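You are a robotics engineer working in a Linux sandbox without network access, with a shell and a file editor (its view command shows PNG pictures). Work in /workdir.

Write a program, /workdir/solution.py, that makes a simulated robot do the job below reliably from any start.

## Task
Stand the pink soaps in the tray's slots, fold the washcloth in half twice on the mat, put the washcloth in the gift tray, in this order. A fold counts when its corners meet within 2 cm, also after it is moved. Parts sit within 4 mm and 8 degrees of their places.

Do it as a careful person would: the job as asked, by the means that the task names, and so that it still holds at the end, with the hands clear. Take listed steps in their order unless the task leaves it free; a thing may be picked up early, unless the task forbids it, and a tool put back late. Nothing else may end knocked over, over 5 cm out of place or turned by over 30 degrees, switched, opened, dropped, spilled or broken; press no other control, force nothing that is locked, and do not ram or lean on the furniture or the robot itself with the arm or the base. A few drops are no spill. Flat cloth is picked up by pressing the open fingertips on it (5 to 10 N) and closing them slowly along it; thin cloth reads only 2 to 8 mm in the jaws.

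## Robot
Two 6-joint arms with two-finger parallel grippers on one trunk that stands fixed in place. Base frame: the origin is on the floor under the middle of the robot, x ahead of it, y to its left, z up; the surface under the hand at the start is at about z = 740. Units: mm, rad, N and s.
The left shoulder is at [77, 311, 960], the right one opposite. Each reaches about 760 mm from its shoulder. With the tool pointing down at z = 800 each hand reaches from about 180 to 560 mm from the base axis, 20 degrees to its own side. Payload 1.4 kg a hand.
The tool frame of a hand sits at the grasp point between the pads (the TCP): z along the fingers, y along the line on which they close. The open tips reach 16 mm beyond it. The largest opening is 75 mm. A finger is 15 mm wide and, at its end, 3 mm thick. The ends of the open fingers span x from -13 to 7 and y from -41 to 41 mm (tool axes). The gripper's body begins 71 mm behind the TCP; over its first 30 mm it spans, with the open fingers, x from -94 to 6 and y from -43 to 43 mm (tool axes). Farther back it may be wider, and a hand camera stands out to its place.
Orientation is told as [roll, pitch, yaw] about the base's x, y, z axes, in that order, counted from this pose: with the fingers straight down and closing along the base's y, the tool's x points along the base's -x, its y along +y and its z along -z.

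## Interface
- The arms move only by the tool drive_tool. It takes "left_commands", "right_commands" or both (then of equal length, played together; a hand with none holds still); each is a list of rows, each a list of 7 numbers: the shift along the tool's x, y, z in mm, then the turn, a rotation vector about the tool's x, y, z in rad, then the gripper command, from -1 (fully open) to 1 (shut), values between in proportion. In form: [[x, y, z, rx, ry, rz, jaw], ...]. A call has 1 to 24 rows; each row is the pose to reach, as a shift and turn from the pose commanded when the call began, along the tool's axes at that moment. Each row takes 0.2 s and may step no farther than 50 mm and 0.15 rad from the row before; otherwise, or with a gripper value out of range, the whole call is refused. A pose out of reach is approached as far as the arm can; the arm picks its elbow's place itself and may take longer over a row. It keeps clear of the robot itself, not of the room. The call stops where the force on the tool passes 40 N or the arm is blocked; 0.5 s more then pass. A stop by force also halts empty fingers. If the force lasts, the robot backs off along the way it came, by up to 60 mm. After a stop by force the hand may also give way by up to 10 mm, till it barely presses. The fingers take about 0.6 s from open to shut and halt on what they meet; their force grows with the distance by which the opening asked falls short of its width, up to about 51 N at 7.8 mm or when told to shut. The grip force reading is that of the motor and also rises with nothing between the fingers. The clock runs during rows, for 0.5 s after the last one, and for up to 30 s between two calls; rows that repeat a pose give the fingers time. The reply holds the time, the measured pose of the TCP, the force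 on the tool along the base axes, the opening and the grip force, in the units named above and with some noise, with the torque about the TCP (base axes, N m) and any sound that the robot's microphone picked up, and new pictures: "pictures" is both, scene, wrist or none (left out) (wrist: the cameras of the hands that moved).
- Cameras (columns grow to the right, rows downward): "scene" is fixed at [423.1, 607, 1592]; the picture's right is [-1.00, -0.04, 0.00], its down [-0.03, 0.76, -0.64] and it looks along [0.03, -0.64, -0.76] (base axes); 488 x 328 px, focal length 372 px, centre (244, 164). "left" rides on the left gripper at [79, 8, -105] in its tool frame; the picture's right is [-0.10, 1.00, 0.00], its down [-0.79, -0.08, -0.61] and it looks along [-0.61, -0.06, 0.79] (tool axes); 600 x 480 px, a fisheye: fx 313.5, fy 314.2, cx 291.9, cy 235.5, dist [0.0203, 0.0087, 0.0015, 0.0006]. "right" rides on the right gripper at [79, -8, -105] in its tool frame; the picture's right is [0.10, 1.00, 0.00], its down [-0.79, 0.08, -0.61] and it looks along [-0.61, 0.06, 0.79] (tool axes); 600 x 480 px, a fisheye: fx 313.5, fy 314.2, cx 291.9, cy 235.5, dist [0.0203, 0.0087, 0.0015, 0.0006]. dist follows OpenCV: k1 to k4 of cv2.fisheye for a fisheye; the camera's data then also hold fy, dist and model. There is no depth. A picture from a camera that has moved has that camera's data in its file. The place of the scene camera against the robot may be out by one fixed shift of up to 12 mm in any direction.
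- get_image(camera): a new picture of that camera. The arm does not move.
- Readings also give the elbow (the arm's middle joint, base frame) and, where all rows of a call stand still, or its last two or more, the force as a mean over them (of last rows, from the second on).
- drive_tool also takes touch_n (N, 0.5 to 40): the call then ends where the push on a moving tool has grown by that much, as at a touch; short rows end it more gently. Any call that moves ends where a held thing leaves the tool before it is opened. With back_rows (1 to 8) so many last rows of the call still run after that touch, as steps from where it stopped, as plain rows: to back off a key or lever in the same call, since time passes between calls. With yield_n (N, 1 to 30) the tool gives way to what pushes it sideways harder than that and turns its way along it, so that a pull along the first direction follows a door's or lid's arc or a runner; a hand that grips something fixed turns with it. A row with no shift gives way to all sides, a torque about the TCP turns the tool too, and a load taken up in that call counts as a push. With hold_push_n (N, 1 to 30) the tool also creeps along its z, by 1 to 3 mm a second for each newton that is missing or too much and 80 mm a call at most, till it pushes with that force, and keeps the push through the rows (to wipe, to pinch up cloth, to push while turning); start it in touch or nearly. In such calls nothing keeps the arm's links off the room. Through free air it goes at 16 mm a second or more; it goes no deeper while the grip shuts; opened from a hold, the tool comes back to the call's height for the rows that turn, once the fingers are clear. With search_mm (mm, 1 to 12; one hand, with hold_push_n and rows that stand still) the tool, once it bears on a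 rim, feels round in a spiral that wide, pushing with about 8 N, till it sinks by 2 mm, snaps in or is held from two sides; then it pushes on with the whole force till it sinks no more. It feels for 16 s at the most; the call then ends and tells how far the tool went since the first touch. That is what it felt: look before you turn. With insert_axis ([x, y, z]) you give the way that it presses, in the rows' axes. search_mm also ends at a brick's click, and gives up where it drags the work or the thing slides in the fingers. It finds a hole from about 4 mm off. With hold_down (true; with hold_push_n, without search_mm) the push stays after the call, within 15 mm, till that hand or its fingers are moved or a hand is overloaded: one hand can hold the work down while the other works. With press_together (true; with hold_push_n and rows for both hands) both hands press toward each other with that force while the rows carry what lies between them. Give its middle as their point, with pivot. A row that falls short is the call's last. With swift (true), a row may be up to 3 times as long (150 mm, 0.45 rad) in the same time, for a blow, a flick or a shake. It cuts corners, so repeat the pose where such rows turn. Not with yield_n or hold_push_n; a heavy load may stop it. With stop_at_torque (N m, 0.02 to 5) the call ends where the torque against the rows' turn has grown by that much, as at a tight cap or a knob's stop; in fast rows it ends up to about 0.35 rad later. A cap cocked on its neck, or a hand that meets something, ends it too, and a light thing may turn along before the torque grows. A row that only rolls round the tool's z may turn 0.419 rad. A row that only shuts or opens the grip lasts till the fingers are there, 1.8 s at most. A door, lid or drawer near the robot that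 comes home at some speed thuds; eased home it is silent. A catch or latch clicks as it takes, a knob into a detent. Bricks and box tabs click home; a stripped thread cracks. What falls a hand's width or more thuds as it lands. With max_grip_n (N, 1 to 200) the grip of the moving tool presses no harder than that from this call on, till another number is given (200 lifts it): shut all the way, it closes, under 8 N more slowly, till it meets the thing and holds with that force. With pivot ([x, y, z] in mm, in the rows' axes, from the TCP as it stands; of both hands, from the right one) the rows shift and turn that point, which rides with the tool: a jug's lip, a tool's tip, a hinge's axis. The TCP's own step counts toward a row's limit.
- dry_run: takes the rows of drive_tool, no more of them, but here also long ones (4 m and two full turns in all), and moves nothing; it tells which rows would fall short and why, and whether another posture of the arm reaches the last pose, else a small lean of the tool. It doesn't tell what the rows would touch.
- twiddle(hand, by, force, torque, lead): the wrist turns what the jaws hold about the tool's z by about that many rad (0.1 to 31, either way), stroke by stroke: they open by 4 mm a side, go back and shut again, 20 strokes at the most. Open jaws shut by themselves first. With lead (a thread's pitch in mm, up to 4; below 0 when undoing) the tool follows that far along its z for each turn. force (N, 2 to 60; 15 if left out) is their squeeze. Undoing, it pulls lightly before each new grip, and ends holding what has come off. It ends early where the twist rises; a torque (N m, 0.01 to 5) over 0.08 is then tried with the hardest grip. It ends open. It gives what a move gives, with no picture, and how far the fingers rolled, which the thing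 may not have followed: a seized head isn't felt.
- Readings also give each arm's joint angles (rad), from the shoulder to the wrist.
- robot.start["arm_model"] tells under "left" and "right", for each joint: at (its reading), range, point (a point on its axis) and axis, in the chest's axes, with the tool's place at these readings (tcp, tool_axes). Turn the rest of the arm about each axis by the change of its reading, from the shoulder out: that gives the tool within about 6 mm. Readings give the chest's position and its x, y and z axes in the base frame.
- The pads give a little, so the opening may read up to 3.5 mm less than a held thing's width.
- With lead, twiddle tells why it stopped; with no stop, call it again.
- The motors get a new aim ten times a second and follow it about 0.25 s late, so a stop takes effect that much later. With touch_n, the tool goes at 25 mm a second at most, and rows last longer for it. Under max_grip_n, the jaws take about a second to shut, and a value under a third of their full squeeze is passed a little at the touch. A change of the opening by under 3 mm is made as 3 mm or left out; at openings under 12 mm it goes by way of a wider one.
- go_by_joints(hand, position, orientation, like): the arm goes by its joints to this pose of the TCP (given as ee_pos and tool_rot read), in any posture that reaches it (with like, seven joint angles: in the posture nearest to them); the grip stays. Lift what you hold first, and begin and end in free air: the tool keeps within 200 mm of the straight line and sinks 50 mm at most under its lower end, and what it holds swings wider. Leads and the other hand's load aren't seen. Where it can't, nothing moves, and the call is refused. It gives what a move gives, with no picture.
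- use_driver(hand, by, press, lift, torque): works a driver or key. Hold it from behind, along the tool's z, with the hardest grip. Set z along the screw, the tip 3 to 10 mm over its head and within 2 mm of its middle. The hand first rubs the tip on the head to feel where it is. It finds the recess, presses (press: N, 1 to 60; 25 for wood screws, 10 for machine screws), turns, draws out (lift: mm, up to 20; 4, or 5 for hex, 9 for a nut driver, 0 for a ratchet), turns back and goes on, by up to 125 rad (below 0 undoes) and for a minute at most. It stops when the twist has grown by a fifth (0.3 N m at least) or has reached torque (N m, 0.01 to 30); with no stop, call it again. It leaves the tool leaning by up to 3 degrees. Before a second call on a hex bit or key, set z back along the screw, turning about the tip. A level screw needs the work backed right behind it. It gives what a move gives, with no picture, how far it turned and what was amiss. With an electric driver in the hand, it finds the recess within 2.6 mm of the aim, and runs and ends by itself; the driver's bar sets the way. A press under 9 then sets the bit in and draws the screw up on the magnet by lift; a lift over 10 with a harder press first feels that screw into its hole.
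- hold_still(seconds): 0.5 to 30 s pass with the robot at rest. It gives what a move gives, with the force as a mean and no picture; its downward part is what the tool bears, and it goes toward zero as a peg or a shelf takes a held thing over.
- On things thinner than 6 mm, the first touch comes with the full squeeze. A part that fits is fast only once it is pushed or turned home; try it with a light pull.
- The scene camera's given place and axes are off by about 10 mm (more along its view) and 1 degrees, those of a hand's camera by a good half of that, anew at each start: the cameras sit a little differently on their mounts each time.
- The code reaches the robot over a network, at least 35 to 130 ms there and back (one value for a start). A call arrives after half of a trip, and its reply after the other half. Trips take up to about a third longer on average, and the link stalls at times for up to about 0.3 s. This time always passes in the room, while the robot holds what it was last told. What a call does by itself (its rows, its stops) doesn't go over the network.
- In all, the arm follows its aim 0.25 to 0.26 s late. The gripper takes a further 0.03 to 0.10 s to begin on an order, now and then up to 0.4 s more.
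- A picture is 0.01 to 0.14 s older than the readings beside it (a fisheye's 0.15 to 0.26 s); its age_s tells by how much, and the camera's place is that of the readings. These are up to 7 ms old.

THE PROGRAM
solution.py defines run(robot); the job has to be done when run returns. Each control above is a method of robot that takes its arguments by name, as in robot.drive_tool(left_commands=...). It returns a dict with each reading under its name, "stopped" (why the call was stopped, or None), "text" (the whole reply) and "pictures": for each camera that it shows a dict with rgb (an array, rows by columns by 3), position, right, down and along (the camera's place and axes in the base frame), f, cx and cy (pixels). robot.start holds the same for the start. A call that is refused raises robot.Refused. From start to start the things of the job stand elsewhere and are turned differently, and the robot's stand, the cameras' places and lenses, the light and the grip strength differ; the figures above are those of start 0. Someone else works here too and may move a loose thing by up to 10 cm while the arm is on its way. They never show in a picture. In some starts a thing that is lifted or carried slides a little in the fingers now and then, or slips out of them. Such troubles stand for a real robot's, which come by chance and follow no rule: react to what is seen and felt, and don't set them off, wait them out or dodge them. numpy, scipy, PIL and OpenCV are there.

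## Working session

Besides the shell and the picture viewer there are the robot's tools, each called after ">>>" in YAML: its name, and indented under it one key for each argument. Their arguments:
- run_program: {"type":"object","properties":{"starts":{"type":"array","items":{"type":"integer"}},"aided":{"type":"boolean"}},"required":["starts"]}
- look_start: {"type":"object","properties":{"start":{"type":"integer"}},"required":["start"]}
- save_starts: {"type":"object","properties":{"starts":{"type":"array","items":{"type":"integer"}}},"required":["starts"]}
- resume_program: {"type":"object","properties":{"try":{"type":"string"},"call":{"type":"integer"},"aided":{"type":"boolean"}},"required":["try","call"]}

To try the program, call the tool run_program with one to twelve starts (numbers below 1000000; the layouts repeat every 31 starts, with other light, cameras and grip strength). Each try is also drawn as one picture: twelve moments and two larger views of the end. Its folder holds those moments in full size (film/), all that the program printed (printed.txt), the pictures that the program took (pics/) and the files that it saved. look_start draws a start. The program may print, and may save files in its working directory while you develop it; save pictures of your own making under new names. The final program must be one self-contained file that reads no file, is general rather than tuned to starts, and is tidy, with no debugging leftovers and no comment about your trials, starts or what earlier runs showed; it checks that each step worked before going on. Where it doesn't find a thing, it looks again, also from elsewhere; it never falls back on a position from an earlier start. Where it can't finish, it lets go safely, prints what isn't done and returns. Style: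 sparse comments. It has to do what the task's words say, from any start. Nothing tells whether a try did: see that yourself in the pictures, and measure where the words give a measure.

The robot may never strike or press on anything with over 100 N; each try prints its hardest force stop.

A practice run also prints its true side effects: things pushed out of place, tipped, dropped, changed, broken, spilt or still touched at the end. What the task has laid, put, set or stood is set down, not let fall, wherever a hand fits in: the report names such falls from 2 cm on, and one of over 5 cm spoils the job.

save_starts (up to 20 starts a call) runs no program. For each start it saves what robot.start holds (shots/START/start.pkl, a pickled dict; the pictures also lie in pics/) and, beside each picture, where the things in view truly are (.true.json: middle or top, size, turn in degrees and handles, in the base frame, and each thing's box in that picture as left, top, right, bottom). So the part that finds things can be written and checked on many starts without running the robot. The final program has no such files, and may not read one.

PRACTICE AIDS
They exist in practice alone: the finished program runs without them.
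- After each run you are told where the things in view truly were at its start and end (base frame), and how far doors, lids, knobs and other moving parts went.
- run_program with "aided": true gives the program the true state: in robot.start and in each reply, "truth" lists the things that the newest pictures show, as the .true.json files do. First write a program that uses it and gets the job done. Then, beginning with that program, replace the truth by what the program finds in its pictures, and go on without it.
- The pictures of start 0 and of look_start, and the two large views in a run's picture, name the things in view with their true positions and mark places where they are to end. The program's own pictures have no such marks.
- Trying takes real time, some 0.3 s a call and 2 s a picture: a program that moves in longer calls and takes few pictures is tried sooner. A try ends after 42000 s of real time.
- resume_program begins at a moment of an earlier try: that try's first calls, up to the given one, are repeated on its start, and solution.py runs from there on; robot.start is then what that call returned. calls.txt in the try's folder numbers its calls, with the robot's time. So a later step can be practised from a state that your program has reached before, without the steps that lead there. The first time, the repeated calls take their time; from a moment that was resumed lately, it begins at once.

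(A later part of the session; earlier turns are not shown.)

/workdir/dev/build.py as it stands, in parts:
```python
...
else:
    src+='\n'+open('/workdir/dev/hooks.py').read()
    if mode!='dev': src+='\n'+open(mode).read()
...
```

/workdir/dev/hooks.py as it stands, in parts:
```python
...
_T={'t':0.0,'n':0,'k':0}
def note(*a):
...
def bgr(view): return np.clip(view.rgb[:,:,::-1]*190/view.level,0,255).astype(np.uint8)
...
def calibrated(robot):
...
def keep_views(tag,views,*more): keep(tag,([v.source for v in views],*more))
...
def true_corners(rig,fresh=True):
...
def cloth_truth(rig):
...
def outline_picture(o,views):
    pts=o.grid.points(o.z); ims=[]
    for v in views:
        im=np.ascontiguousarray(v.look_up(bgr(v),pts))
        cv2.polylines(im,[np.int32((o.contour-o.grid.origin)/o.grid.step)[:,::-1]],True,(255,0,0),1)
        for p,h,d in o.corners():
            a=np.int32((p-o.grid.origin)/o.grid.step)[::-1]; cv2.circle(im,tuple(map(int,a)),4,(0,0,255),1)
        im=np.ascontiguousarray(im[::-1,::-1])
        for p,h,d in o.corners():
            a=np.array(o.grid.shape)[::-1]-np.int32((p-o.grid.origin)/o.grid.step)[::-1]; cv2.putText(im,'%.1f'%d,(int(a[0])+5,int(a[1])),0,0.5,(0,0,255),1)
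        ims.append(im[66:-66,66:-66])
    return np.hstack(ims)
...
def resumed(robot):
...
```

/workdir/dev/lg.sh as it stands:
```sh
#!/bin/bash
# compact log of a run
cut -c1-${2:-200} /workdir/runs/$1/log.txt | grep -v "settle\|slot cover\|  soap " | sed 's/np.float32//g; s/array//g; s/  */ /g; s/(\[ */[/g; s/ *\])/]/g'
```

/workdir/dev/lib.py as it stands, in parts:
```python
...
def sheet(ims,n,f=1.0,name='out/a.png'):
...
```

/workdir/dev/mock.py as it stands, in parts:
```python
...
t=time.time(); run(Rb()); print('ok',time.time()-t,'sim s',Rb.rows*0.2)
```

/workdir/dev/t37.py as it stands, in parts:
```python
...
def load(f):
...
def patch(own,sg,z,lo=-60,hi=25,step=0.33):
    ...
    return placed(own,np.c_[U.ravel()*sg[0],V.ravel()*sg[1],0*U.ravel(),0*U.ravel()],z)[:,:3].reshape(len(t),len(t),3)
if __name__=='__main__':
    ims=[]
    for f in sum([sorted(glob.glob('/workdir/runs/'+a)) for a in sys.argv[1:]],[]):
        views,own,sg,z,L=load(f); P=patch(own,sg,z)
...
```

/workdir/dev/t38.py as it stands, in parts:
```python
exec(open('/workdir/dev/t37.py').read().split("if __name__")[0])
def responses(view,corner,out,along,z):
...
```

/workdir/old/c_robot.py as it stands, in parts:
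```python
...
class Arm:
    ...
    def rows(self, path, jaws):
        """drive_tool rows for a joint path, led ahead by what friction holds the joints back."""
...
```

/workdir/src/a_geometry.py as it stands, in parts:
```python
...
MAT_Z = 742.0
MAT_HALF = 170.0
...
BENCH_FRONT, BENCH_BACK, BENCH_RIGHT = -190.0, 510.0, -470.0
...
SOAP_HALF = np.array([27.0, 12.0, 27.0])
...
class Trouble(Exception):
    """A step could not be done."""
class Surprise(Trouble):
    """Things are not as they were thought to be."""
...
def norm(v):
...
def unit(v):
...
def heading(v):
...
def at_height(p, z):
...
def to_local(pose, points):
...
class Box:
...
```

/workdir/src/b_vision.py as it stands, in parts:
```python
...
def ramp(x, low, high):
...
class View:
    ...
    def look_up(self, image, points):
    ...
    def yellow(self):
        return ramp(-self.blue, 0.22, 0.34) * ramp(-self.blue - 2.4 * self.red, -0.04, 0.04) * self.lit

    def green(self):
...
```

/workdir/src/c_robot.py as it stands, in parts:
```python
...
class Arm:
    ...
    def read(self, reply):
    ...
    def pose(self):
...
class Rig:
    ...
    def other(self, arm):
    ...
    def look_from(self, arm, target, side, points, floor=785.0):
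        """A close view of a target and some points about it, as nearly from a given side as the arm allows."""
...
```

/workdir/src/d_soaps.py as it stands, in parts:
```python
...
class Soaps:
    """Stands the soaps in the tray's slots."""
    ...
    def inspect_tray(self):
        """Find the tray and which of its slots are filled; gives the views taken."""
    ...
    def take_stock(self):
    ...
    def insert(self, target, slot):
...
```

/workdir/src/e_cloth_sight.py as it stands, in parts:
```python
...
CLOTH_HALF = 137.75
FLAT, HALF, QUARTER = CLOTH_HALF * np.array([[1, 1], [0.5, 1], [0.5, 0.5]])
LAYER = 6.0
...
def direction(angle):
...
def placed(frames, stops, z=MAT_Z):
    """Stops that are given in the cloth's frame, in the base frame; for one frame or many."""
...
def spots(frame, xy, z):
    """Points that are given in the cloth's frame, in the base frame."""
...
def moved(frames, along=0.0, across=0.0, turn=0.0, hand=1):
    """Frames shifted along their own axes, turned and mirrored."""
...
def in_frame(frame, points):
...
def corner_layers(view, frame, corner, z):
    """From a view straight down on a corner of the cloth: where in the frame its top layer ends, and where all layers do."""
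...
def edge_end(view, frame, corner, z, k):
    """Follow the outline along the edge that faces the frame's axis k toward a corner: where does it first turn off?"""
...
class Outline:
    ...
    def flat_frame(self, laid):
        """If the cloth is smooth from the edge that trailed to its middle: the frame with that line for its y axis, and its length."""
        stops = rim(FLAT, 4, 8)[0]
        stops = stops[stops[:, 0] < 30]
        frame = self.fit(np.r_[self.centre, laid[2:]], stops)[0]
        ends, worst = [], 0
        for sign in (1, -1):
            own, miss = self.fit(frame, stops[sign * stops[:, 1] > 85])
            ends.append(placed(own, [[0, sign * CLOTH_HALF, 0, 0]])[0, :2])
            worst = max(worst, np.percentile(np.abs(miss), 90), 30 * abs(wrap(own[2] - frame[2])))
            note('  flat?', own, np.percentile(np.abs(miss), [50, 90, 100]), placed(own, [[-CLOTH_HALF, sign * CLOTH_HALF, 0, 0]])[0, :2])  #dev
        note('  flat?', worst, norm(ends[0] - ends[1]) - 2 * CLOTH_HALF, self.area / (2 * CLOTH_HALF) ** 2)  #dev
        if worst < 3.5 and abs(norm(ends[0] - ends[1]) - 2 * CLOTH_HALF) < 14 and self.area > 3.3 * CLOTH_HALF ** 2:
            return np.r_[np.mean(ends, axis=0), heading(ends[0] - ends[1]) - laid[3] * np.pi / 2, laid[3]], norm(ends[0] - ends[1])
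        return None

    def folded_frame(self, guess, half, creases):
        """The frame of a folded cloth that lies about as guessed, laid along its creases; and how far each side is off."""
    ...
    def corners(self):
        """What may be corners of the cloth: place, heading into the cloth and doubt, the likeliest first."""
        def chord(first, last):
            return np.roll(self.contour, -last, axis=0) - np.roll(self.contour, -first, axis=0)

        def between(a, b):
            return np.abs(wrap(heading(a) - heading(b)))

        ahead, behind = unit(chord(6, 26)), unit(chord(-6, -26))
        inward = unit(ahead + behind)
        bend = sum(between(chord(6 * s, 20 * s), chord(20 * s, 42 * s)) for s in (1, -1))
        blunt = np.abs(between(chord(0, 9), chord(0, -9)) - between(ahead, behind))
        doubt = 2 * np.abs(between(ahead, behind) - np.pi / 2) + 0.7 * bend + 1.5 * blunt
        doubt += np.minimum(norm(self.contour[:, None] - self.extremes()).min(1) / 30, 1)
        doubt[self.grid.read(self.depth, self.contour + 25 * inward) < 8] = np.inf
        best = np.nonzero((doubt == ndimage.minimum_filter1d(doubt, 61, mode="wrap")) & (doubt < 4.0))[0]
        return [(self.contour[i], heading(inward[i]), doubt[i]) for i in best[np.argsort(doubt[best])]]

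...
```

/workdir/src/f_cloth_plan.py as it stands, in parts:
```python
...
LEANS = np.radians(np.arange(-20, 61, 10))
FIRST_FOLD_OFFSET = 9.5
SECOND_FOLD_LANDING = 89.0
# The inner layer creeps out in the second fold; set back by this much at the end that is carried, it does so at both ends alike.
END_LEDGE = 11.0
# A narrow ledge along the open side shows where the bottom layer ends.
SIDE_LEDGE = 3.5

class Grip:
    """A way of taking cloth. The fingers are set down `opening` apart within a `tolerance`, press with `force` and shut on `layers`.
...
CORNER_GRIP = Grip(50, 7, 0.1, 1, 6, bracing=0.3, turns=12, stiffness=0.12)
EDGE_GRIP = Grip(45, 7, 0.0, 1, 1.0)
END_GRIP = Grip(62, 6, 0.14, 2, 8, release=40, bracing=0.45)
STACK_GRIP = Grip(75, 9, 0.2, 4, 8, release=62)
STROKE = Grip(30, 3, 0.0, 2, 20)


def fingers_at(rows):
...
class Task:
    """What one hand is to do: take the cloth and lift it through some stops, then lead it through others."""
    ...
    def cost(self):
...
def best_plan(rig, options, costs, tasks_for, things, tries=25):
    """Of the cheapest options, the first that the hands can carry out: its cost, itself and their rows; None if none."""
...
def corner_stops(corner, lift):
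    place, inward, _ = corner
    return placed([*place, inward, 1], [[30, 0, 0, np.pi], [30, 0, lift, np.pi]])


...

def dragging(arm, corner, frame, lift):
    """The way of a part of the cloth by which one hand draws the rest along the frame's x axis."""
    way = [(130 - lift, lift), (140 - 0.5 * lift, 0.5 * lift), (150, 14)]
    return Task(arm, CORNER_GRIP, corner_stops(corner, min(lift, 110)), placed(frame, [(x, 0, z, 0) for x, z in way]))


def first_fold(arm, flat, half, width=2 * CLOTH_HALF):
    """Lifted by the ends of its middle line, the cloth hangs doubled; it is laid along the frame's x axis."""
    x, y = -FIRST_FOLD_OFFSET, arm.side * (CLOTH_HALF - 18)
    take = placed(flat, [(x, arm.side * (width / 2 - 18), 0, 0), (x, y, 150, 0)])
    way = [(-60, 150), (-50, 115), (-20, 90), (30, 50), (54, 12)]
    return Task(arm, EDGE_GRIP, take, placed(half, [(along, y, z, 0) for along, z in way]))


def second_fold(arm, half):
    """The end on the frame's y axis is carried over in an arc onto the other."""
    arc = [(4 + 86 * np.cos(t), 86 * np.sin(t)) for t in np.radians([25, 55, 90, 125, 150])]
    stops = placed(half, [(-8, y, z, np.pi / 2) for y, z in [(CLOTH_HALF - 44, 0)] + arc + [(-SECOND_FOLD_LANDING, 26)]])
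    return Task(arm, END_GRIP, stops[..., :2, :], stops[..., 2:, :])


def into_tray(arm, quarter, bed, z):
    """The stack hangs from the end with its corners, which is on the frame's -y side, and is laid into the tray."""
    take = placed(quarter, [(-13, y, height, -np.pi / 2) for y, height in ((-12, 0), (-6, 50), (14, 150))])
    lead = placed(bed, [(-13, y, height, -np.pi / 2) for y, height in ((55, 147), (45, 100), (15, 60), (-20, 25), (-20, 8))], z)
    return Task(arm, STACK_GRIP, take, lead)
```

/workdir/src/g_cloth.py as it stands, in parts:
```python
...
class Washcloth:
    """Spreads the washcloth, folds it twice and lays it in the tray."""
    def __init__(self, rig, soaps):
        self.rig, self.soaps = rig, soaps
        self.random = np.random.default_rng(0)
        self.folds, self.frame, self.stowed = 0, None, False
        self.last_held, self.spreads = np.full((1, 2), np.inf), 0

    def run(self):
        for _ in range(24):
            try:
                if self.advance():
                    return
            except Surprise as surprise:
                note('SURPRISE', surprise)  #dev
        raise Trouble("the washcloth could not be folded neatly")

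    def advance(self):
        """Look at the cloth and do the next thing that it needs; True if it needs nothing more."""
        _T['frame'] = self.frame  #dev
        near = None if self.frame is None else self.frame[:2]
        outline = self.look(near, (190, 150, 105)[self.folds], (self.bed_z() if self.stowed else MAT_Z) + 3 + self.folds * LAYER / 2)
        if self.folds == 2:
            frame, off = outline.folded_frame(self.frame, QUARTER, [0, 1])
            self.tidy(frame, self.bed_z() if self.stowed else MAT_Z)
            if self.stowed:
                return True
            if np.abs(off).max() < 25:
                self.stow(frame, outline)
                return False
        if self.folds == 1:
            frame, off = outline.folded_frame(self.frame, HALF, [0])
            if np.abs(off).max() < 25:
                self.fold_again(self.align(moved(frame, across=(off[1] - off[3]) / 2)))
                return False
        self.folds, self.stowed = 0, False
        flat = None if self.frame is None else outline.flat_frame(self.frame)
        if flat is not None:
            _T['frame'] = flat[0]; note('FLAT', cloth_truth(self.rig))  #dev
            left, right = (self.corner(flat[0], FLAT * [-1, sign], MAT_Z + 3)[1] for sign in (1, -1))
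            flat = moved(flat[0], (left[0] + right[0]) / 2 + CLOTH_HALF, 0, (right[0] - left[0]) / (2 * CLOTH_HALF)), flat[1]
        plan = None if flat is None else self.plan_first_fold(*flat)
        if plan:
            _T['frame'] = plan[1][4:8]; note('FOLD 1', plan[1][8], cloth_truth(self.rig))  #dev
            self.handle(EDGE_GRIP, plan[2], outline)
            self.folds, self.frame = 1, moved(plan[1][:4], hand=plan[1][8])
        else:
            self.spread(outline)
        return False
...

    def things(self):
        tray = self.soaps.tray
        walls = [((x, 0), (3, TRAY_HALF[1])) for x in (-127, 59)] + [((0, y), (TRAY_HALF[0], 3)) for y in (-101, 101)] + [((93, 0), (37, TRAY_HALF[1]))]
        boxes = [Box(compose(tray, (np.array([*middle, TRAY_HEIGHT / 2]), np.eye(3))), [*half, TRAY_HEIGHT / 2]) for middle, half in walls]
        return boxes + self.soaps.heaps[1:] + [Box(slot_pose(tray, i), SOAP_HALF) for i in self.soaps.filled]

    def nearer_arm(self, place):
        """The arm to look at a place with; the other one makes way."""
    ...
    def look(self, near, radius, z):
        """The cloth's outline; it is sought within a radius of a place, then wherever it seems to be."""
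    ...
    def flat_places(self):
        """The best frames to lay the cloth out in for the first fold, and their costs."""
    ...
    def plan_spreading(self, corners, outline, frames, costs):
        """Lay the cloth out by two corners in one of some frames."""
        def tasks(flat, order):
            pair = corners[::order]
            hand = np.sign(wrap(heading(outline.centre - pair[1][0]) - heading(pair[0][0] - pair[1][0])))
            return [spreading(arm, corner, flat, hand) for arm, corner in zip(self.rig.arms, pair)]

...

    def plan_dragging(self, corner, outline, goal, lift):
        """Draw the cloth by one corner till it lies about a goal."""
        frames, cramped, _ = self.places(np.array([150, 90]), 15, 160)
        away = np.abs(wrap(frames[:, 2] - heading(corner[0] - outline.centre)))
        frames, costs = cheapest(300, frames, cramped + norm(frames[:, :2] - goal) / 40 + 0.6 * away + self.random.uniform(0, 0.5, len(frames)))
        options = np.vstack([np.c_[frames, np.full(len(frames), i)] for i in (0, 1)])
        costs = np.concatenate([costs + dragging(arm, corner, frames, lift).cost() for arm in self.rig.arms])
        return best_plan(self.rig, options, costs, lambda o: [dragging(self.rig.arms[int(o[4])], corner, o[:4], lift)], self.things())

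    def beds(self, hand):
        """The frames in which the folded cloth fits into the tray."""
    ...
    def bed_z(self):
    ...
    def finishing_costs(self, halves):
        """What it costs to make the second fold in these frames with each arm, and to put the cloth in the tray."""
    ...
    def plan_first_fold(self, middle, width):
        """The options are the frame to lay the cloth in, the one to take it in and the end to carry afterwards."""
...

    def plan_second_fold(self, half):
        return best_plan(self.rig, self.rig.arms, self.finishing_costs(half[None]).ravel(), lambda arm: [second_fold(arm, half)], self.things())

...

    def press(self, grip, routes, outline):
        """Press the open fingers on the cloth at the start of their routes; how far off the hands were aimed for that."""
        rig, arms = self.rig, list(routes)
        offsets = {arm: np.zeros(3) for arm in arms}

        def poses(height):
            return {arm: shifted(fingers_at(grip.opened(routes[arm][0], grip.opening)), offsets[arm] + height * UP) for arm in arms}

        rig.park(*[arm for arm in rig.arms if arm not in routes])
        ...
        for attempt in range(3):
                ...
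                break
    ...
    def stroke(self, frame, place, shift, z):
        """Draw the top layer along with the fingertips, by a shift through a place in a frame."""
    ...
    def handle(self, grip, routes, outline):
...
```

```bash
cd /workdir; python3 - <<'E'
p='src/e_cloth_sight.py'; s=open(p).read()
s=s.replace("if worst < 3.5 and","if worst < 5.0 and")
open(p,'w').write(s)

p='src/f_cloth_plan.py'; s=open(p).read()
s=s.replace("FIRST_FOLD_OFFSET = 9.5","FIRST_FOLD_OFFSET = 8.0").replace("SECOND_FOLD_LANDING = 89.0","SECOND_FOLD_LANDING = 92.0").replace("SIDE_LEDGE = 3.5","SIDE_LEDGE = 2.0")
s=s.replace("way = [(-60, 150), (-50, 115), (-20, 90), (30, 50), (54, 12)]","way = [(-95, 150), (-82, 122), (-35, 88), (15, 48), (54, 12)]")
s=s.replace('''def second_fold(arm, half):
    """The end on the frame's y axis is carried over in an arc onto the other."""
    arc = [(4 + 86 * np.cos(t), 86 * np.sin(t)) for t in np.radians([25, 55, 90, 125, 150])]
    stops = placed(half, [(-8, y, z, np.pi / 2) for y, z in [(CLOTH_HALF - 44, 0)] + arc + [(-SECOND_FOLD_LANDING, 26)]])''','''def second_fold(arm, half, farther=0.0):
    """The end on the frame's y axis is carried over in an arc onto the other."""
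    arc = [(4 + 86 * np.cos(t), 86 * np.sin(t)) for t in np.radians([25, 55, 90, 125, 150])]
    stops = placed(half, [(-8, y, z, np.pi / 2) for y, z in [(CLOTH_HALF - 44, 0)] + arc + [(-SECOND_FOLD_LANDING - farther, 26)]])''')
s=s.replace('''STROKE = Grip(30, 3, 0.0, 2, 20)
''','''STROKE = Grip(30, 3, 0.0, 2, 20)
TOP_GRIP = Grip(34, 3.5, 0.0, 1, 20, turns=12, stiffness=0.12)
''')
s=s.replace('''def dragging(arm, corner, frame, lift):''','''def dragging(arm, grip, corner, frame, lift):''')
s=s.replace("return Task(arm, CORNER_GRIP, corner_stops(corner, min(lift, 110)),","return Task(arm, grip, corner_stops(corner, min(lift, 110)),")
s=s.replace('''    place, inward, _ = corner
    return placed([*place, inward, 1], [[30, 0, 0, np.pi], [30, 0, lift, np.pi]])''','''    place, inward, _ = corner
    return placed([*place[:2], inward, 1], [[30, 0, 0, np.pi], [30, 0, lift, np.pi]], place[2])''')
open(p,'w').write(s)

p='src/e_cloth_sight.py'; s=open(p).read()
s=s.replace("return [(self.contour[i], heading(inward[i]), doubt[i])","return [(at_height(self.contour[i], MAT_Z), heading(inward[i]), doubt[i])")
open(p,'w').write(s)

p='src/g_cloth.py'; s=open(p).read()
a=s.index("    def run(self):"); b=s.index("    def things(self):")
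s=s[:a]+'''    def run(self):
        for _ in range(50):
            try:
                if self.advance():
                    return
                self.surprises = 0
            except Surprise as surprise:
                note('SURPRISE', surprise)  #dev
                self.surprises += 1
        raise Trouble("the washcloth could not be folded neatly")

    def advance(self):
        """Look at the cloth and do the next thing that it needs; True if it needs nothing more."""
        _T['frame'] = self.frame  #dev
        near = None if self.frame is None else self.frame[:2]
        outline = self.look(near, (190, 150, 105)[self.folds], self.floor + 3 + self.folds * LAYER / 2)
        if self.folds == 2:
            frame, off = outline.folded_frame(self.frame, QUARTER, [0, 1])
            if np.abs(off).max() > 25 or self.surprises > 2 or self.tidy(frame) > self.allowed_spread():
                self.unfold(frame, QUARTER, outline)
            elif self.floor == MAT_Z:
                self.stow(frame, outline)
            else:
                return True
        elif self.folds == 1:
            frame, off = outline.folded_frame(self.frame, HALF, [0])
            aligned = np.abs(off).max() < 25 and self.surprises < 3 and self.align(moved(frame, across=(off[1] - off[3]) / 2))
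            if aligned:
                self.fold_again(*aligned)
            else:
                self.unfold(frame, HALF, outline)
        else:
            flat = self.frame is not None and self.surprises < 3 and outline.flat_frame(self.frame)
            if not (flat and self.fold(*flat, outline)):
                self.spread(outline)
        return False

    def allowed_spread(self):
        return min(17.5 + 0.5 * self.restarts, 19.5)

    def spread(self, outline):
        """Lay the cloth out by two corners; where no two promise well, draw it out by one."""
        corners = [(place, inward, doubt + (norm(self.last_held - place[:2]).min() < 70)) for place, inward, doubt in outline.corners()
                   if to_local(self.rig.mat, place)[0] > BENCH_FRONT + 4]
        pairs = sorted(((a[2] + b[2], [a, b]) for a, b in itertools.combinations(corners, 2) if 110 < norm(a[0] - b[0]) < 295), key=lambda pair: pair[0])
        plans, (frames, costs) = [], self.flat_places()
        for doubt, pair in pairs[:5]:
            if doubt < 5 and not any(cost < doubt for cost, _ in plans):
                plan = self.plan_spreading(pair, outline, frames, costs - costs[0])
                plans += [(doubt + 0.3 * plan[0], plan)] if plan else []
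        if plans:
            plan = min(plans, key=lambda plan: plan[0])[1]
        else:
            plan = next(filter(None, (self.plan_dragging(CORNER_GRIP, corner, outline, frames[0, :2], 200) for corner in sorted(corners, key=lambda corner: corner[2]))), None)
        if plan is None:
            raise Surprise("the washcloth has no corner that a hand can take")
        note('SPREAD' if plans else 'DRAG', [r[0, :2] for r in plan[2].values()])  #dev
        self.handle(CORNER_GRIP, plan[2], outline)
        self.frame, self.last_held = plan[1][:4], np.array([rows[-1, :2] for rows in plan[2].values()])

    def unfold(self, frame, half, outline):
        """Take the top layer of the folded cloth by its corner and draw it out on the mat."""
        if _T.get('no redo'): raise Trouble('would unfold')  #dev
        corner = spots(frame, 8 - half, self.floor + (2 * self.folds - 1) * LAYER - 4), frame[2] + frame[3] * np.pi / 4, 0
        plan = self.plan_dragging(TOP_GRIP, corner, outline, self.flat_places()[0][0, :2], 260)
        self.folds, self.restarts = 0, self.restarts + 1
        if plan is None:
            raise Surprise("the folded washcloth is out of reach")
        note('UNFOLD')  #dev
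        self.handle(TOP_GRIP, plan[2], outline)
        self.frame, self.floor = plan[1][:4], MAT_Z

    def fold(self, flat, width, outline):
        """Fold the flat cloth along its middle; False if the hands can't get at it."""
        _T['frame'] = flat; note('FLAT', cloth_truth(self.rig))  #dev
        left, right = (corner_layers(self.close_view(flat, corner, MAT_Z + 3), flat, corner, MAT_Z + 3)[1] for corner in FLAT * [[-1, 1], [-1, -1]])
        plan = self.plan_first_fold(moved(flat, (left[0] + right[0]) / 2 + CLOTH_HALF, 0, (right[0] - left[0]) / (2 * CLOTH_HALF)), width)
        if plan:
            _T['frame'] = plan[1][4:8]; note('FOLD 1', plan[1][8], cloth_truth(self.rig))  #dev
            self.handle(EDGE_GRIP, plan[2], outline)
            self.folds, self.frame = 1, moved(plan[1][:4], hand=plan[1][8])
        return bool(plan)

    def close_view(self, frame, corner, z, slant=0.0):
        """A view of a corner of the cloth from above, or slanting from the side that faces the frame's -x."""
        place, reach = spots(frame, corner, z), 48 if slant else 75
        around = spots(frame, corner + np.sign(corner) * [[18, 18], [15, -reach], [-reach, 15], [-45, -reach], [-reach, -45]], z)
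        view = self.rig.look_from(self.nearer_arm(place), place, unit(at_height(-slant * direction(frame[2]), 1)), around)
        keep_views('corner', [view], frame, corner, z, true_corners(self.rig))  #dev
        return view

    def corners_at(self, frame, corner):
        """Where in a frame the layers' corners are: the top one, the bottom one and those that stand out the most."""
        z = self.floor + 1.5 * LAYER * self.folds
        view = self.close_view(frame, corner, z)
        found = [corner_layers(view, frame, corner, z)[0], *(edge_end(view, frame, corner, z - LAYER, k) for k in (0, 1))]
        found.insert(1, edge_end(self.close_view(frame, corner, self.floor + 2, 1.0), frame, corner, self.floor + 2, 0))
        note('  seen', *[np.round(c, 1) for c in found], true_near(self.rig, frame, corner))  #dev
        return np.array(found)

    def align(self, half):
        """Stroke the top layer into the place that it needs for the second fold.

        Gives the frame of the bottom layer and how much farther than usual its end has to be carried; None if it stays askew.
        """
        _T['frame'] = half; note('HALF', half, cloth_truth(self.rig))  #dev
        for strokes_left in range(5, -1, -1):
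            top, bottom = np.moveaxis([self.corners_at(half, corner)[:2] for corner in HALF * [[-1, 1], [-1, -1]]], 1, 0)
            misses = bottom + [SIDE_LEDGE, -END_LEDGE] - top
            lengthwise, sidewise = misses[:, 1] @ [0.3, 0.7], misses[:, 0]
            if abs(lengthwise) < 4 and np.abs(sidewise).max() < 4 or not strokes_left:
                break
            end = int(lengthwise < 0) if abs(lengthwise) > 3 else np.abs(sidewise).argmax()
            shift = np.array([sidewise[end], lengthwise])
            places = np.linspace([-20, 92 - 184 * end], [-20, 0], 24)
            on_mat = np.abs(to_local(self.rig.mat, spots(half, places, MAT_Z))[:, :2]).max(1) < MAT_HALF - 35
            self.stroke(half, places[on_mat.argmax()], 1.2 * shift + 3 * unit(shift), MAT_Z + 2 * LAYER)
        if abs(lengthwise) > 7 or np.abs(sidewise).max() > 7.5:
            return None
        frame = moved(half, bottom[:, 0].mean() + HALF[0], bottom[0, 1] - HALF[1], (bottom[1, 0] - bottom[0, 0]) / (2 * CLOTH_HALF))
        return frame, norm(bottom[0] - bottom[1]) - 2 * CLOTH_HALF + lengthwise

    def fold_again(self, half, farther):
        plan = best_plan(self.rig, self.rig.arms, self.finishing_costs(half[None]).ravel(), lambda arm: [second_fold(arm, half, farther)], self.things())
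        if plan is None:
            raise Surprise("the folded washcloth is out of reach")
        _T['frame'] = half; note('FOLD 2', half, farther, cloth_truth(self.rig))  #dev
        self.handle(END_GRIP, plan[2], None)
        self.folds, self.frame = 2, moved(half, across=-CLOTH_HALF / 2)

    def tidy(self, quarter):
        """Stroke the top layer of the twice folded cloth toward the corners under it; how far apart the corners are then."""
        _T['frame'] = quarter; note('QUARTER' if self.floor == MAT_Z else 'IN TRAY', quarter, cloth_truth(self.rig))  #dev
        for strokes_left in range(3, -1, -1):
            corners = self.corners_at(quarter, -QUARTER)
            apart = norm(corners - corners[:, None])
            note('  spread %.1f' % apart.max())  #dev
            if apart.max() < 14 or apart[0].max() < apart[1:, 1:].max() + 2 or not strokes_left:
                return apart.max()
            shift = (corners[1:].min(0) + corners[1:].max(0)) / 2 - corners[0]
            self.stroke(quarter, corners[0] + 42 + shift / 2, shift + 2 * unit(shift), self.floor + 3.5 * LAYER)

    def stow(self, quarter, outline):
        self.soaps.inspect_tray()
        arm, (beds, askew) = self.rig.right, self.beds(quarter[3])
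        costs = into_tray(arm, quarter, beds, self.bed_z()).cost() + askew
        plan = best_plan(self.rig, beds, costs, lambda bed: [into_tray(arm, quarter, bed, self.bed_z())], self.things())
        if plan is None:
            raise Surprise("the folded washcloth can't be brought to the tray")
        _T['frame'] = quarter; note('STOW', cloth_truth(self.rig))  #dev
        self.handle(STACK_GRIP, plan[2], outline)
        self.frame, self.floor = plan[1], self.bed_z()

'''+s[b:]
s=s.replace('''        self.folds, self.frame, self.stowed = 0, None, False
        self.last_held, self.spreads = np.full((1, 2), np.inf), 0''','''        self.folds, self.frame, self.floor = 0, None, MAT_Z
        self.last_held, self.surprises, self.restarts = np.full((1, 2), np.inf), 0, 0''')
a=s.index("    def plan_second_fold("); b=s.index("    def press(")
s=s[:a]+s[b:]
s=s.replace("def plan_dragging(self, corner,","def plan_dragging(self, grip, corner,").replace("dragging(arm, corner, frames, lift)","dragging(arm, grip, corner, frames, lift)").replace("[dragging(self.rig.arms[int(o[4])], corner,","[dragging(self.rig.arms[int(o[4])], grip, corner,")
s=s.replace("heading(corner[0] - outline.centre)","heading(corner[0][:2] - outline.centre)").replace("heading(outline.centre - pair[1][0])","heading(outline.centre - pair[1][0][:2])")
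open(p,'w').write(s)

p='dev/hooks.py'; s=open(p).read()
s+='''def true_near(rig,frame,corner):
    C=true_corners(rig,False)
    if C is None: return ''
    L=np.c_[in_frame(frame,C[:,:2]),C[:,2]-MAT_Z]; L=L[norm(L[:,:2]-corner)<70]
    return 'true '+' '.join('(%.0f,%.0f,%.0f)'%tuple(c) for c in L[np.argsort(L[:,2])])
def cloth_only(robot):
    rig,mat=calibrated(robot); soaps=Soaps(rig); soaps.take_stock(); loose=soaps.loose
    soaps.heaps+=[Box(s,SOAP_HALF) for s in loose]
    return rig,Washcloth(rig,soaps)
'''
s=s.replace("np.int32((p-o.grid.origin)","np.int32((p[:2]-o.grid.origin)")
open(p,'w').write(s)
E
cat > exp/e29.py <<'E'
def run(robot):
    _T['no redo']=True
    try:
        rig,w=cloth_only(robot)
        w.run(); note('CLOTH DONE',cloth_truth(rig))
    except Trouble as t: note('TROUBLE',t)
E
python3 dev/build.py exp/e29.py; cat dev/mock.py | head -30; grep -n "heaps\[" src/*.py | head; python3 - <<'E'
exec(open('/workdir/dev/lib.py').read())
for s in range(31):
    T=things(s); m=[t for t in T if 'mat' in t['name']][0]; g=[t for t in T if t['name']=='gift tray'][0]
    print(s,np.round(m.get('centre',m.get('top'))[:2]),end='; ')
E
```

```text
# python3 dev/mock.py exp/x.py [start]: runs an experiment against a kinematic dummy (pictures = those of the start) to catch crashes
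exec(open('/workdir/dev/lib.py').read())
S=int(sys.argv[2]) if len(sys.argv)>2 else 0
st=pickle.load(open(f'/workdir/shots/{S}/start.pkl','rb'))
class Rb:
    start=st; rows=0
    def get_image(s,camera): return {'stopped':None,'text':'','pictures':st['pictures'],'truth':things(S)}
    def hold_still(s,**k): return {'stopped':None,'text':''}
    def drive_tool(s,**k):
        for n,v in k.items():
            if not n.endswith('commands'): continue
            v=np.array(v); d=np.diff(np.vstack([np.zeros(7),v]),axis=0); assert norm(d[:,:3]).max()<50 and norm(d[:,3:6]).max()<0.15 and len(v)<=24,(d)
            Rb.rows+=len(v)+2.5
        return {'stopped':None,'text':'','left_gripper_force':50,'right_gripper_force':50}
_p=Rig.play
def play(s,paths,*a,**k):
    r=_p(s,paths,*a,**k)
    for arm in paths: arm.q=arm.goal; arm.width=max(arm.jaw,5)
    return r
Rig.play=play
exec(open(sys.argv[1]).read())
if '-v' not in sys.argv: note=lambda *a:None
t=time.time(); run(Rb()); print('ok',time.time()-t,'sim s',Rb.rows*0.2)
src/g_cloth.py:169:        return boxes + self.soaps.heaps[1:] + [Box(slot_pose(tray, i), SOAP_HALF) for i in self.soaps.filled]
src/g_cloth.py:202:        gaps = [thing.gap(points).min(-1) for thing in [tray_box(self.soaps.tray)] + self.soaps.heaps[1:]]
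0 [488. -40.]; 1 [388.  10.]; 2 [438. -40.]; 3 [488. -40.]; 4 [ 423. -338.]; 5 [488.  10.]; 6 [488. -90.]; 7 [488. -90.]; 8 [ 387. -303.]; 9 [488.  10.]; 10 [438. -40.]; 11 [388. -40.]; 12 [438.  10.]; 13 [488. -40.]; 14 [388.  10.]; 15 [388.  10.]; 16 [388. -40.]; 17 [388.  10.]; 18 [388.  10.]; 19 [488. -40.]; 20 [488.  10.]; 21 [ 423. -338.]; 22 [ 387. -303.]; 23 [438. -40.]; 24 [438. -40.]; 25 [438. -40.]; 26 [488.  10.]; 27 [388.  10.]; 28 [438.  10.]; 29 [488.  10.]; 30 [488. -90.]; 
```

```bash
cd /workdir; cat > exp/e27.py <<'E'
def run(robot):
    rig,w=resumed(robot)
    _T['no redo']=True
    try:
        w.run(); note('CLOTH DONE',cloth_truth(rig))
    except Trouble as t: note('TROUBLE',t)
E
python3 dev/build.py exp/e27.py; cat > dev/l.sh <<'E'
#!/bin/bash
# key lines of the cloth stage
/workdir/dev/lg.sh $1 ${2:-200} | sed -n '/SOAPS DONE/,$p' > /tmp/l.txt; [ -s /tmp/l.txt ] || /workdir/dev/lg.sh $1 ${2:-200} > /tmp/l.txt
grep -v "flat?\|] look\| plan\|pressed\|folded?\|widths\|] tray\|heaps\|left the tool" /tmp/l.txt | sed 's/^\[\([0-9]*\) [0-9]*s\]/\1/'
E
chmod +x dev/l.sh
```

```text
(no output)
```

>>> resume_program:
  try: "032_start0"
  call: 141
  aided: true

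```text
start 0: the program ran to its end; ended at 756 s after 280 calls; force stops 0; side effects: none; picture: runs/050_start0/film.png
truly, at the start (base frame, mm): gift tray middle [533.0, -296.0, 756.0], turned -12.0 degrees; guest soap middle [344.0, 283.0, 767.0], turned -115.0 degrees; guest soap middle [536.0, 206.0, 767.0], turned -7.0 degrees; guest soap middle [369.0, 190.0, 767.0], turned -35.0 degrees; guest soap middle [522.0, 152.0, 767.0], turned 161.0 degrees; washcloth middle [441.0, -27.0, 760.0], its own corners [[454.0, -25.0, 745.0], [529.0, -109.0, 745.0], [321.0, -20.0, 745.0], [446.0, 112.0, 746.0]], 40% lying open; mat top [488.0, -40.0, 742.0], turned -90.0 degrees; gift tray top [500.0, -289.0, 746.0], turned -12.0 degrees; brown mailer right front ear middle [369.0, 433.0, 741.0], turned to -0.0 degrees (shut 90.0, open 0.0); brown mailer front wall middle [368.0, 540.0, 741.0], turned to 0.0 degrees (shut 90.0, open 0.0); brown mailer right outer wall middle [447.0, 424.0, 741.0], turned to -0.0 degrees (shut 90.0, open 0.0); brown mailer right wall top middle [447.0, 393.0, 741.0], turned to -0.0 degrees (shut 90.0, open 0.0); brown mailer middle [447.0, 540.0, 741.0], turned -90.0 degrees; brown mailer right inner wall middle [447.0, 363.0, 741.0], turned to -0.0 degrees (shut 90.0, open 0.0); brown mailer left front ear middle [369.0, 647.0, 741.0], turned to -0.0 degrees (shut 90.0, open 0.0); banded soap bar middle [448.0, 270.0, 755.0], turned -4.0 degrees
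truly, at the end (base frame, mm): gift tray middle [531.0, -296.0, 756.0], turned -12.0 degrees; guest soap middle [638.0, -243.0, 774.0], turned 167.0 degrees; guest soap middle [617.0, -340.0, 773.0], turned 167.0 degrees; guest soap middle [606.0, -389.0, 772.0], turned 167.0 degrees; guest soap middle [628.0, -292.0, 773.0], turned -13.0 degrees; washcloth middle [492.0, -290.0, 759.0], its own corners [[416.0, -344.0, 759.0], [419.0, -351.0, 752.0], [424.0, -337.0, 749.0], [417.0, -341.0, 766.0]], 26% lying open; mat top [488.0, -40.0, 742.0], turned -90.0 degrees; gift tray top [498.0, -288.0, 746.0], turned -12.0 degrees; brown mailer right front ear middle [369.0, 433.0, 741.0], turned to -0.0 degrees (shut 90.0, open 0.0); brown mailer front wall middle [368.0, 540.0, 741.0], turned to 0.0 degrees (shut 90.0, open 0.0); brown mailer right wall top middle [447.0, 393.0, 741.0], turned to -0.0 degrees (shut 90.0, open 0.0); brown mailer right inner wall middle [447.0, 363.0, 741.0], turned to -0.0 degrees (shut 90.0, open 0.0); brown mailer right outer wall middle [447.0, 424.0, 741.0], turned to -0.0 degrees (shut 90.0, open 0.0); banded soap bar middle [448.0, 270.0, 755.0], turned -4.0 degrees; brown mailer middle [447.0, 540.0, 741.0], turned -90.0 degrees; brown mailer right back ear middle [525.0, 433.0, 741.0], turned to 0.0 degrees (shut 90.0, open 0.0)
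truly, parts that move: brown mailer right front ear turns from 90 (shut) to 0 (open) degrees: -0 at the start, -0 to -0 on the way, -0 at the end; brown mailer front wall turns from 90 (shut) to 0 (open) degrees: 0 at the start, 0 to 0 on the way, 0 at the end; brown mailer right outer wall turns from 90 (shut) to 0 (open) degrees: -0 at the start, -0 to -0 on the way, -0 at the end; brown mailer right wall top turns from 90 (shut) to 0 (open) degrees: -0 at the start, -0 to -0 on the way, -0 at the end; brown mailer right inner wall turns from 90 (shut) to 0 (open) degrees: -0 at the start, -0 to -0 on the way, -0 at the end; brown mailer left front ear turns from 90 (shut) to 0 (open) degrees: -0 at the start, -0 to -0 on the way, -0 at the end; brown mailer right back ear turns from 90 (shut) to 0 (open) degrees: 0 at the start, 0 to 0 on the way, 0 at the end; brown mailer right lid wing turns from 90 (shut) to 0 (open) degrees: 0 at the start, 0 to 0 on the way, 0 at the end
```

```bash
cd /workdir; dev/l.sh 050_start0
```

```text
13 SPREAD [[425.73, 85.37], [500.95, -94.25]]
21 shut (4.8, [0.17, 5.03]) (6.9, [-0.9 , -0.47]) C (451,-28,3) (514,-87,9) (318,-21,3) (431,90,8) span 207
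25 led (4.6, [-2.41, 0.77, 2.4]) (6.3, [-2. , 0.74, 2.5]) C (452,-1,18) (589,-95,17) (376,-5,3) (579,141,21) span 250
36 SPREAD [[560.87, 127.06], [408.12, -3.8]]
44 shut (4.4, [0.33, 2.11]) (4.2, [-3.06, -1.06]) C (-23,-17,5) (133,-129,3) (-61,-23,5) (93,119,30) span 251
49 led (3.8, [-1.56, -2.95, -0.31]) (2.5, [-0.13, 5.08, 3.4]) C (-149,110,3) (-159,-154,3) (94,-137,19) (96,116,34) span 371
61 FLAT C (-141,121,3) (-136,-144,3) (137,-129,6) (132,142,3) span 392
70 FOLD 1 1.00 C (-135,124,3) (-137,-140,3) (137,-132,6) (138,139,3) span 392
90 shut (3.8, [-2.5 , 0.99]) (4.0, [-1.15, -0.81]) C (-119,136,4) (-118,-141,5) (126,-136,7) (125,140,3) span 372
94 led (3.8, [-1.34, -0.29, 1.92]) (4.0, [-2.23, -2.52, 2.36]) C (-72,178,8) (-72,-97,11) (-89,-98,3) (-88,180,2) span 277
106 HALF [432.09 42.52 -0.02 1. ] C (-58,138,8) (-57,-137,11) (-73,-137,3) (-73,140,2) span 277
113 seen [-59.9 138.8] [-75.1 140.8] [-75.1 140. ] [-74.9 139.8] true (-73,140,2) (-58,138,8)
122 seen [ -58.2 -137.6] [ -73.1 -135.8] [ -74.9 -138.2] [ -74.6 -138. ] true (-73,-137,3) (-57,-137,11)
131 stroked [-20. -92.] [-18. -13.] short [ 0.15 -0.9 ] z 7.03 [ 5.3 -2.1 1.1] C (-59,134,8) (-68,-141,11) (-77,-138,3) (-74,139,2) span 280
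138 seen [-62.6 137.5] [-76.4 139.5] [-75.9 140.8] [-75.9 140.5] true (-74,139,2) (-60,135,8)
145 seen [ -70.7 -141.5] [ -77.1 -137. ] [ -79.6 -138. ] [ -78.9 -138.8] true (-77,-138,3) (-68,-140,11)
155 stroked [-20. -92.] [ -7. -11.] short [ 1.1 -0.81] z 6.71 [-2.2 6.1 2.2] C (-66,127,8) (-73,-148,10) (-77,-138,3) (-74,139,2) span 287
162 seen [-68. 128.7] [-75.9 141.2] [-74.6 139.8] [-74.9 140. ] true (-74,139,2) (-66,127,8)
169 seen [ -72.9 -147.1] [ -78.6 -136. ] [ -73.1 -146.5] [ -72.6 -147. ] true (-77,-137,3) (-73,-148,11)
178 stroked [-20. 48.] [-10. 1.] short [-0.11 0.41] z 7.64 [ 4.2 -1. 0.4] C (-72,128,8) (-73,-148,11) (-77,-138,3) (-74,139,2) span 287
185 seen [-74.4 131.5] [-74.1 139.5] [-75.6 141.2] [-75.6 141.5] true (-74,139,2) (-72,128,8)
192 seen [ -74.1 -146.7] [ -77.6 -135.5] [ -73.9 -146.2] [ -73.4 -146.5] true (-77,-138,3) (-73,-148,11)
193 FOLD 2 [425.14 44.44 -0.04 1. ] -1.21 C (-67,125,8) (-64,-151,11) (-68,-141,3) (-68,136,2) span 287
200 shut (8.2, [3.73, -1.39]) C (-52,124,20) (-64,-149,11) (-68,-141,3) (-43,130,1) span 280
203 led (8.2, [0.55, 1.13, 0.79]) C (-63,-96,60) (-64,-149,11) (-68,-141,3) (-51,-56,35) span 93
214 QUARTER [420. -19.5 0.04 1. ] C (-70,-64,17) (-67,-80,11) (-71,-72,3) (-68,-54,25) span 26
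220 seen [-68. -55.9] [-70.4 -70.6] [-68.6 -79.1] [-68.1 -79.6] true (-71,-72,3) (-67,-80,11) (-70,-64,17) (-68,-54,25)
220 spread 23.8
231 stroked [-27. -23.] [ -1. -21.] short [ 1.22 -0.5 ] z 13.84 [-6.5 10.2 4.1] C (-68,-79,20) (-67,-85,11) (-71,-72,3) (-68,-70,29) span 15
240 seen [-68.3 -70.8] [-71.9 -70.4] [-68.4 -83.6] [-67.9 -83.6] true (-71,-72,3) (-67,-85,10) (-68,-80,18) (-69,-71,26)
240 spread 13.8
251 STOW C (-68,-80,18) (-67,-85,10) (-71,-72,3) (-69,-71,26) span 14
258 shut (13.0, [-1.28, -15.82]) C (-54,-67,23) (-49,-68,7) (-59,-52,7) (-58,-60,46) span 19
262 led (12.6, [1.37, -2.46, 3.41]) C (1,-321,28) (8,-321,12) (8,-309,7) (-2,-313,51) span 14
274 IN TRAY [ 493.94 -292.3 -0.18 1. ] C (-70,-66,17) (-66,-73,10) (-64,-58,7) (-70,-63,24) span 15
280 seen [-72.4 -65.5] [-63.9 -71.6] [-73.6 -48.9] [-66.4 -73.4] true (-64,-58,7) (-66,-73,10) (-70,-66,17) (-70,-63,24)
280 spread 25.6
280 TROUBLE would unfold
```

```bash
cd /workdir; cat > dev/t43.py <<'E'
# rectified corner views with true corners (red) ; args: globs
exec(open('/workdir/dev/t37.py').read().split("if __name__")[0])
ims=[]
F=sum([sorted(glob.glob('/workdir/runs/'+a)) for a in sys.argv[2:]],[])
for f in eval('F[%s]'%sys.argv[1]):
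    views,own,sg,z,L=load(f); P=patch(own,sg,z,-55,28,0.4); v=views[0]
    im=np.ascontiguousarray(v.look_up(bgr(v),P)); e=np.r_[in_frame(own,v.pose[0][:2])*sg,v.pose[0][2]-MAT_Z]
    y=v.look_up(v.yellow(),P)>0.5; im[y^ndimage.binary_erosion(y)]=(255,128,0)
    for c in L:
        p=e+(c-e)*(z-MAT_Z-e[2])/(c[2]-e[2]); cv2.circle(im,(int((p[1]+55)/.4),int((p[0]+55)/.4)),2,(0,0,255),-1)
    cv2.putText(im,f.split('/')[-2][:3]+f.split('/')[-1][:4]+' %.1f %.1f'%tuple(e[:2]/e[2]),(2,12),0,0.4,(0,0,0),1)
    ims.append(im)
sheet(ims,min(8,len(ims)))
E
python3 dev/t43.py -6: '050_start0/k*corner.pkl'
```

```text
(no output)
```

View /workdir/out/a.png

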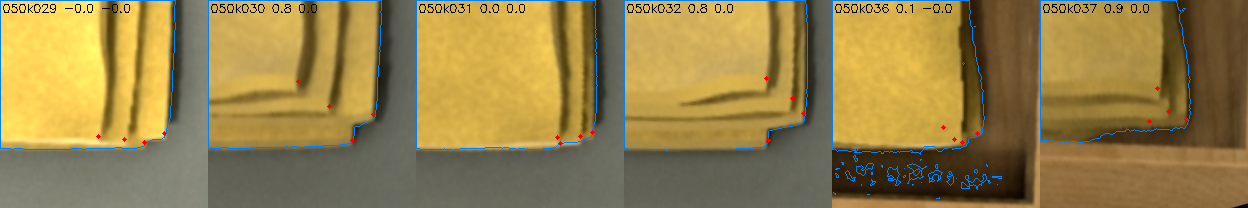

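```bash
cd /workdir; cat > dev/t44.py <<'E'
exec(open('/workdir/dev/t37.py').read().split("if __name__")[0])
for f in ['/workdir/runs/050_start0/k036_corner.pkl','/workdir/runs/050_start0/k037_corner.pkl']:
    views,own,sg,z,L=load(f); P=patch(own,sg,z,-55,28,0.4); v=views[0]
    r,b,g=[v.look_up(x,P) for x in (v.red,v.blue,v.grey/v.level)]
    for name,sl in (('col',np.s_[100:200:6,60:70]),('row',np.s_[90:100,110:180:5])):
        ax=1 if name=='col' else 0
        print(name,'red',r[sl].mean(ax).round(2)); print('   blue',b[sl].mean(ax).round(2)); print('   grey',g[sl].mean(ax).round(2))
E
python3 dev/t44.py
```

```text
col red [0.15 0.15 0.15 0.15 0.15 0.15 0.16 0.14 0.15 0.3  0.28 0.3  0.31 0.33 0.33 0.36 0.27]
   blue [-0.71 -0.7  -0.72 -0.72 -0.7  -0.72 -0.71 -0.59 -0.44 -0.63 -0.59 -0.67 -0.77 -0.82 -0.8  -0.88 -0.55]
   grey [0.81 0.82 0.79 0.8  0.82 0.8  0.8  0.79 0.46 0.17 0.21 0.2  0.19 0.17 0.17 0.13 0.26]
row red [0.16 0.15 0.16 0.15 0.15 0.22 0.19 0.19 0.31 0.26 0.23 0.24 0.25 0.23]
   blue [-0.72 -0.72 -0.71 -0.71 -0.7  -1.24 -1.02 -0.86 -0.89 -0.46 -0.4  -0.41 -0.44 -0.38]
   grey [0.8  0.8  0.78 0.77 0.6  0.24 0.33 0.37 0.17 0.27 0.38 0.4  0.4  0.43]
col red [0.17 0.16 0.15 0.16 0.17 0.2  0.26 0.27 0.25 0.26 0.23 0.22 0.22 0.22 0.22 0.23 0.22]
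   blue [-0.71 -0.59 -0.6  -0.62 -0.63 -0.71 -0.56 -0.52 -0.45 -0.47 -0.36 -0.36 -0.38 -0.38 -0.36 -0.38 -0.35]
   grey [0.41 0.59 0.61 0.5  0.43 0.3  0.23 0.3  0.55 0.55 0.65 0.58 0.56 0.55 0.56 0.54 0.56]
row red [0.16 0.15 0.17 0.17 0.19 0.17 0.16 0.16 0.3  0.25 0.25 0.24 0.27 0.24]
   blue [-0.64 -0.62 -0.78 -0.76 -0.87 -0.73 -0.62 -0.56 -0.73 -0.46 -0.42 -0.43 -0.48 -0.44]
   grey [0.59 0.62 0.42 0.39 0.32 0.39 0.52 0.49 0.18 0.3  0.34 0.36 0.34 0.36]
```

```bash
cd /workdir; python3 - <<'E'
p='src/b_vision.py'; s=open(p).read()
s=s.replace('''        return ramp(-self.blue, 0.22, 0.34) * ramp(-self.blue - 2.4 * self.red, -0.04, 0.04) * self.lit
''','''        """Wood in the cloth's shadow looks yellow too, but is redder than the most of what does."""
        rough = ramp(-self.blue, 0.22, 0.34) * ramp(-self.blue - 2.4 * self.red, -0.04, 0.04) * self.lit
        tint = self.red + 0.13 * self.blue
        return rough * ramp(np.median(np.r_[tint[rough > 0.9], 0.06]) - tint, -0.095, -0.055)
''')
open(p,'w').write(s)
p='src/f_cloth_plan.py'; s=open(p).read()
s=s.replace("FIRST_FOLD_OFFSET = 8.0","FIRST_FOLD_OFFSET = 1.5")
s=s.replace("lead = placed(bed, [(-13, y,","lead = placed(bed, [(-5, y,")
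open(p,'w').write(s)
p='src/g_cloth.py'; s=open(p).read()
s=s.replace("self.floor + 2, 1.0), frame","self.floor + 2, 1.0 if self.floor == MAT_Z else 0.7), frame")
s=s.replace("for _ in range(50):","for _ in range(24):")
open(p,'w').write(s)
E
python3 dev/t43.py -6: '050_start0/k*corner.pkl'; python3 dev/t42.py '050_start0/k03[16]*corner.pkl'; python3 dev/build.py dev
```

```text
050_start0/k031_corner [[2.0, 3.0, 3.0], [-2.0, 16.0, 10.0], [-1.0, 11.0, 18.0], [0.0, 2.0, 26.0]] side [-0.2 14.5] end [-0.8 14.5] bottom 
050_start0/k036_corner [[-5.0, -11.0, 7.0], [-3.0, 4.0, 10.0], [2.0, -3.0, 17.0], [1.0, -6.0, 24.0]] side [ 2.8 -2. ] end [-2.   3.8] bottom 
```

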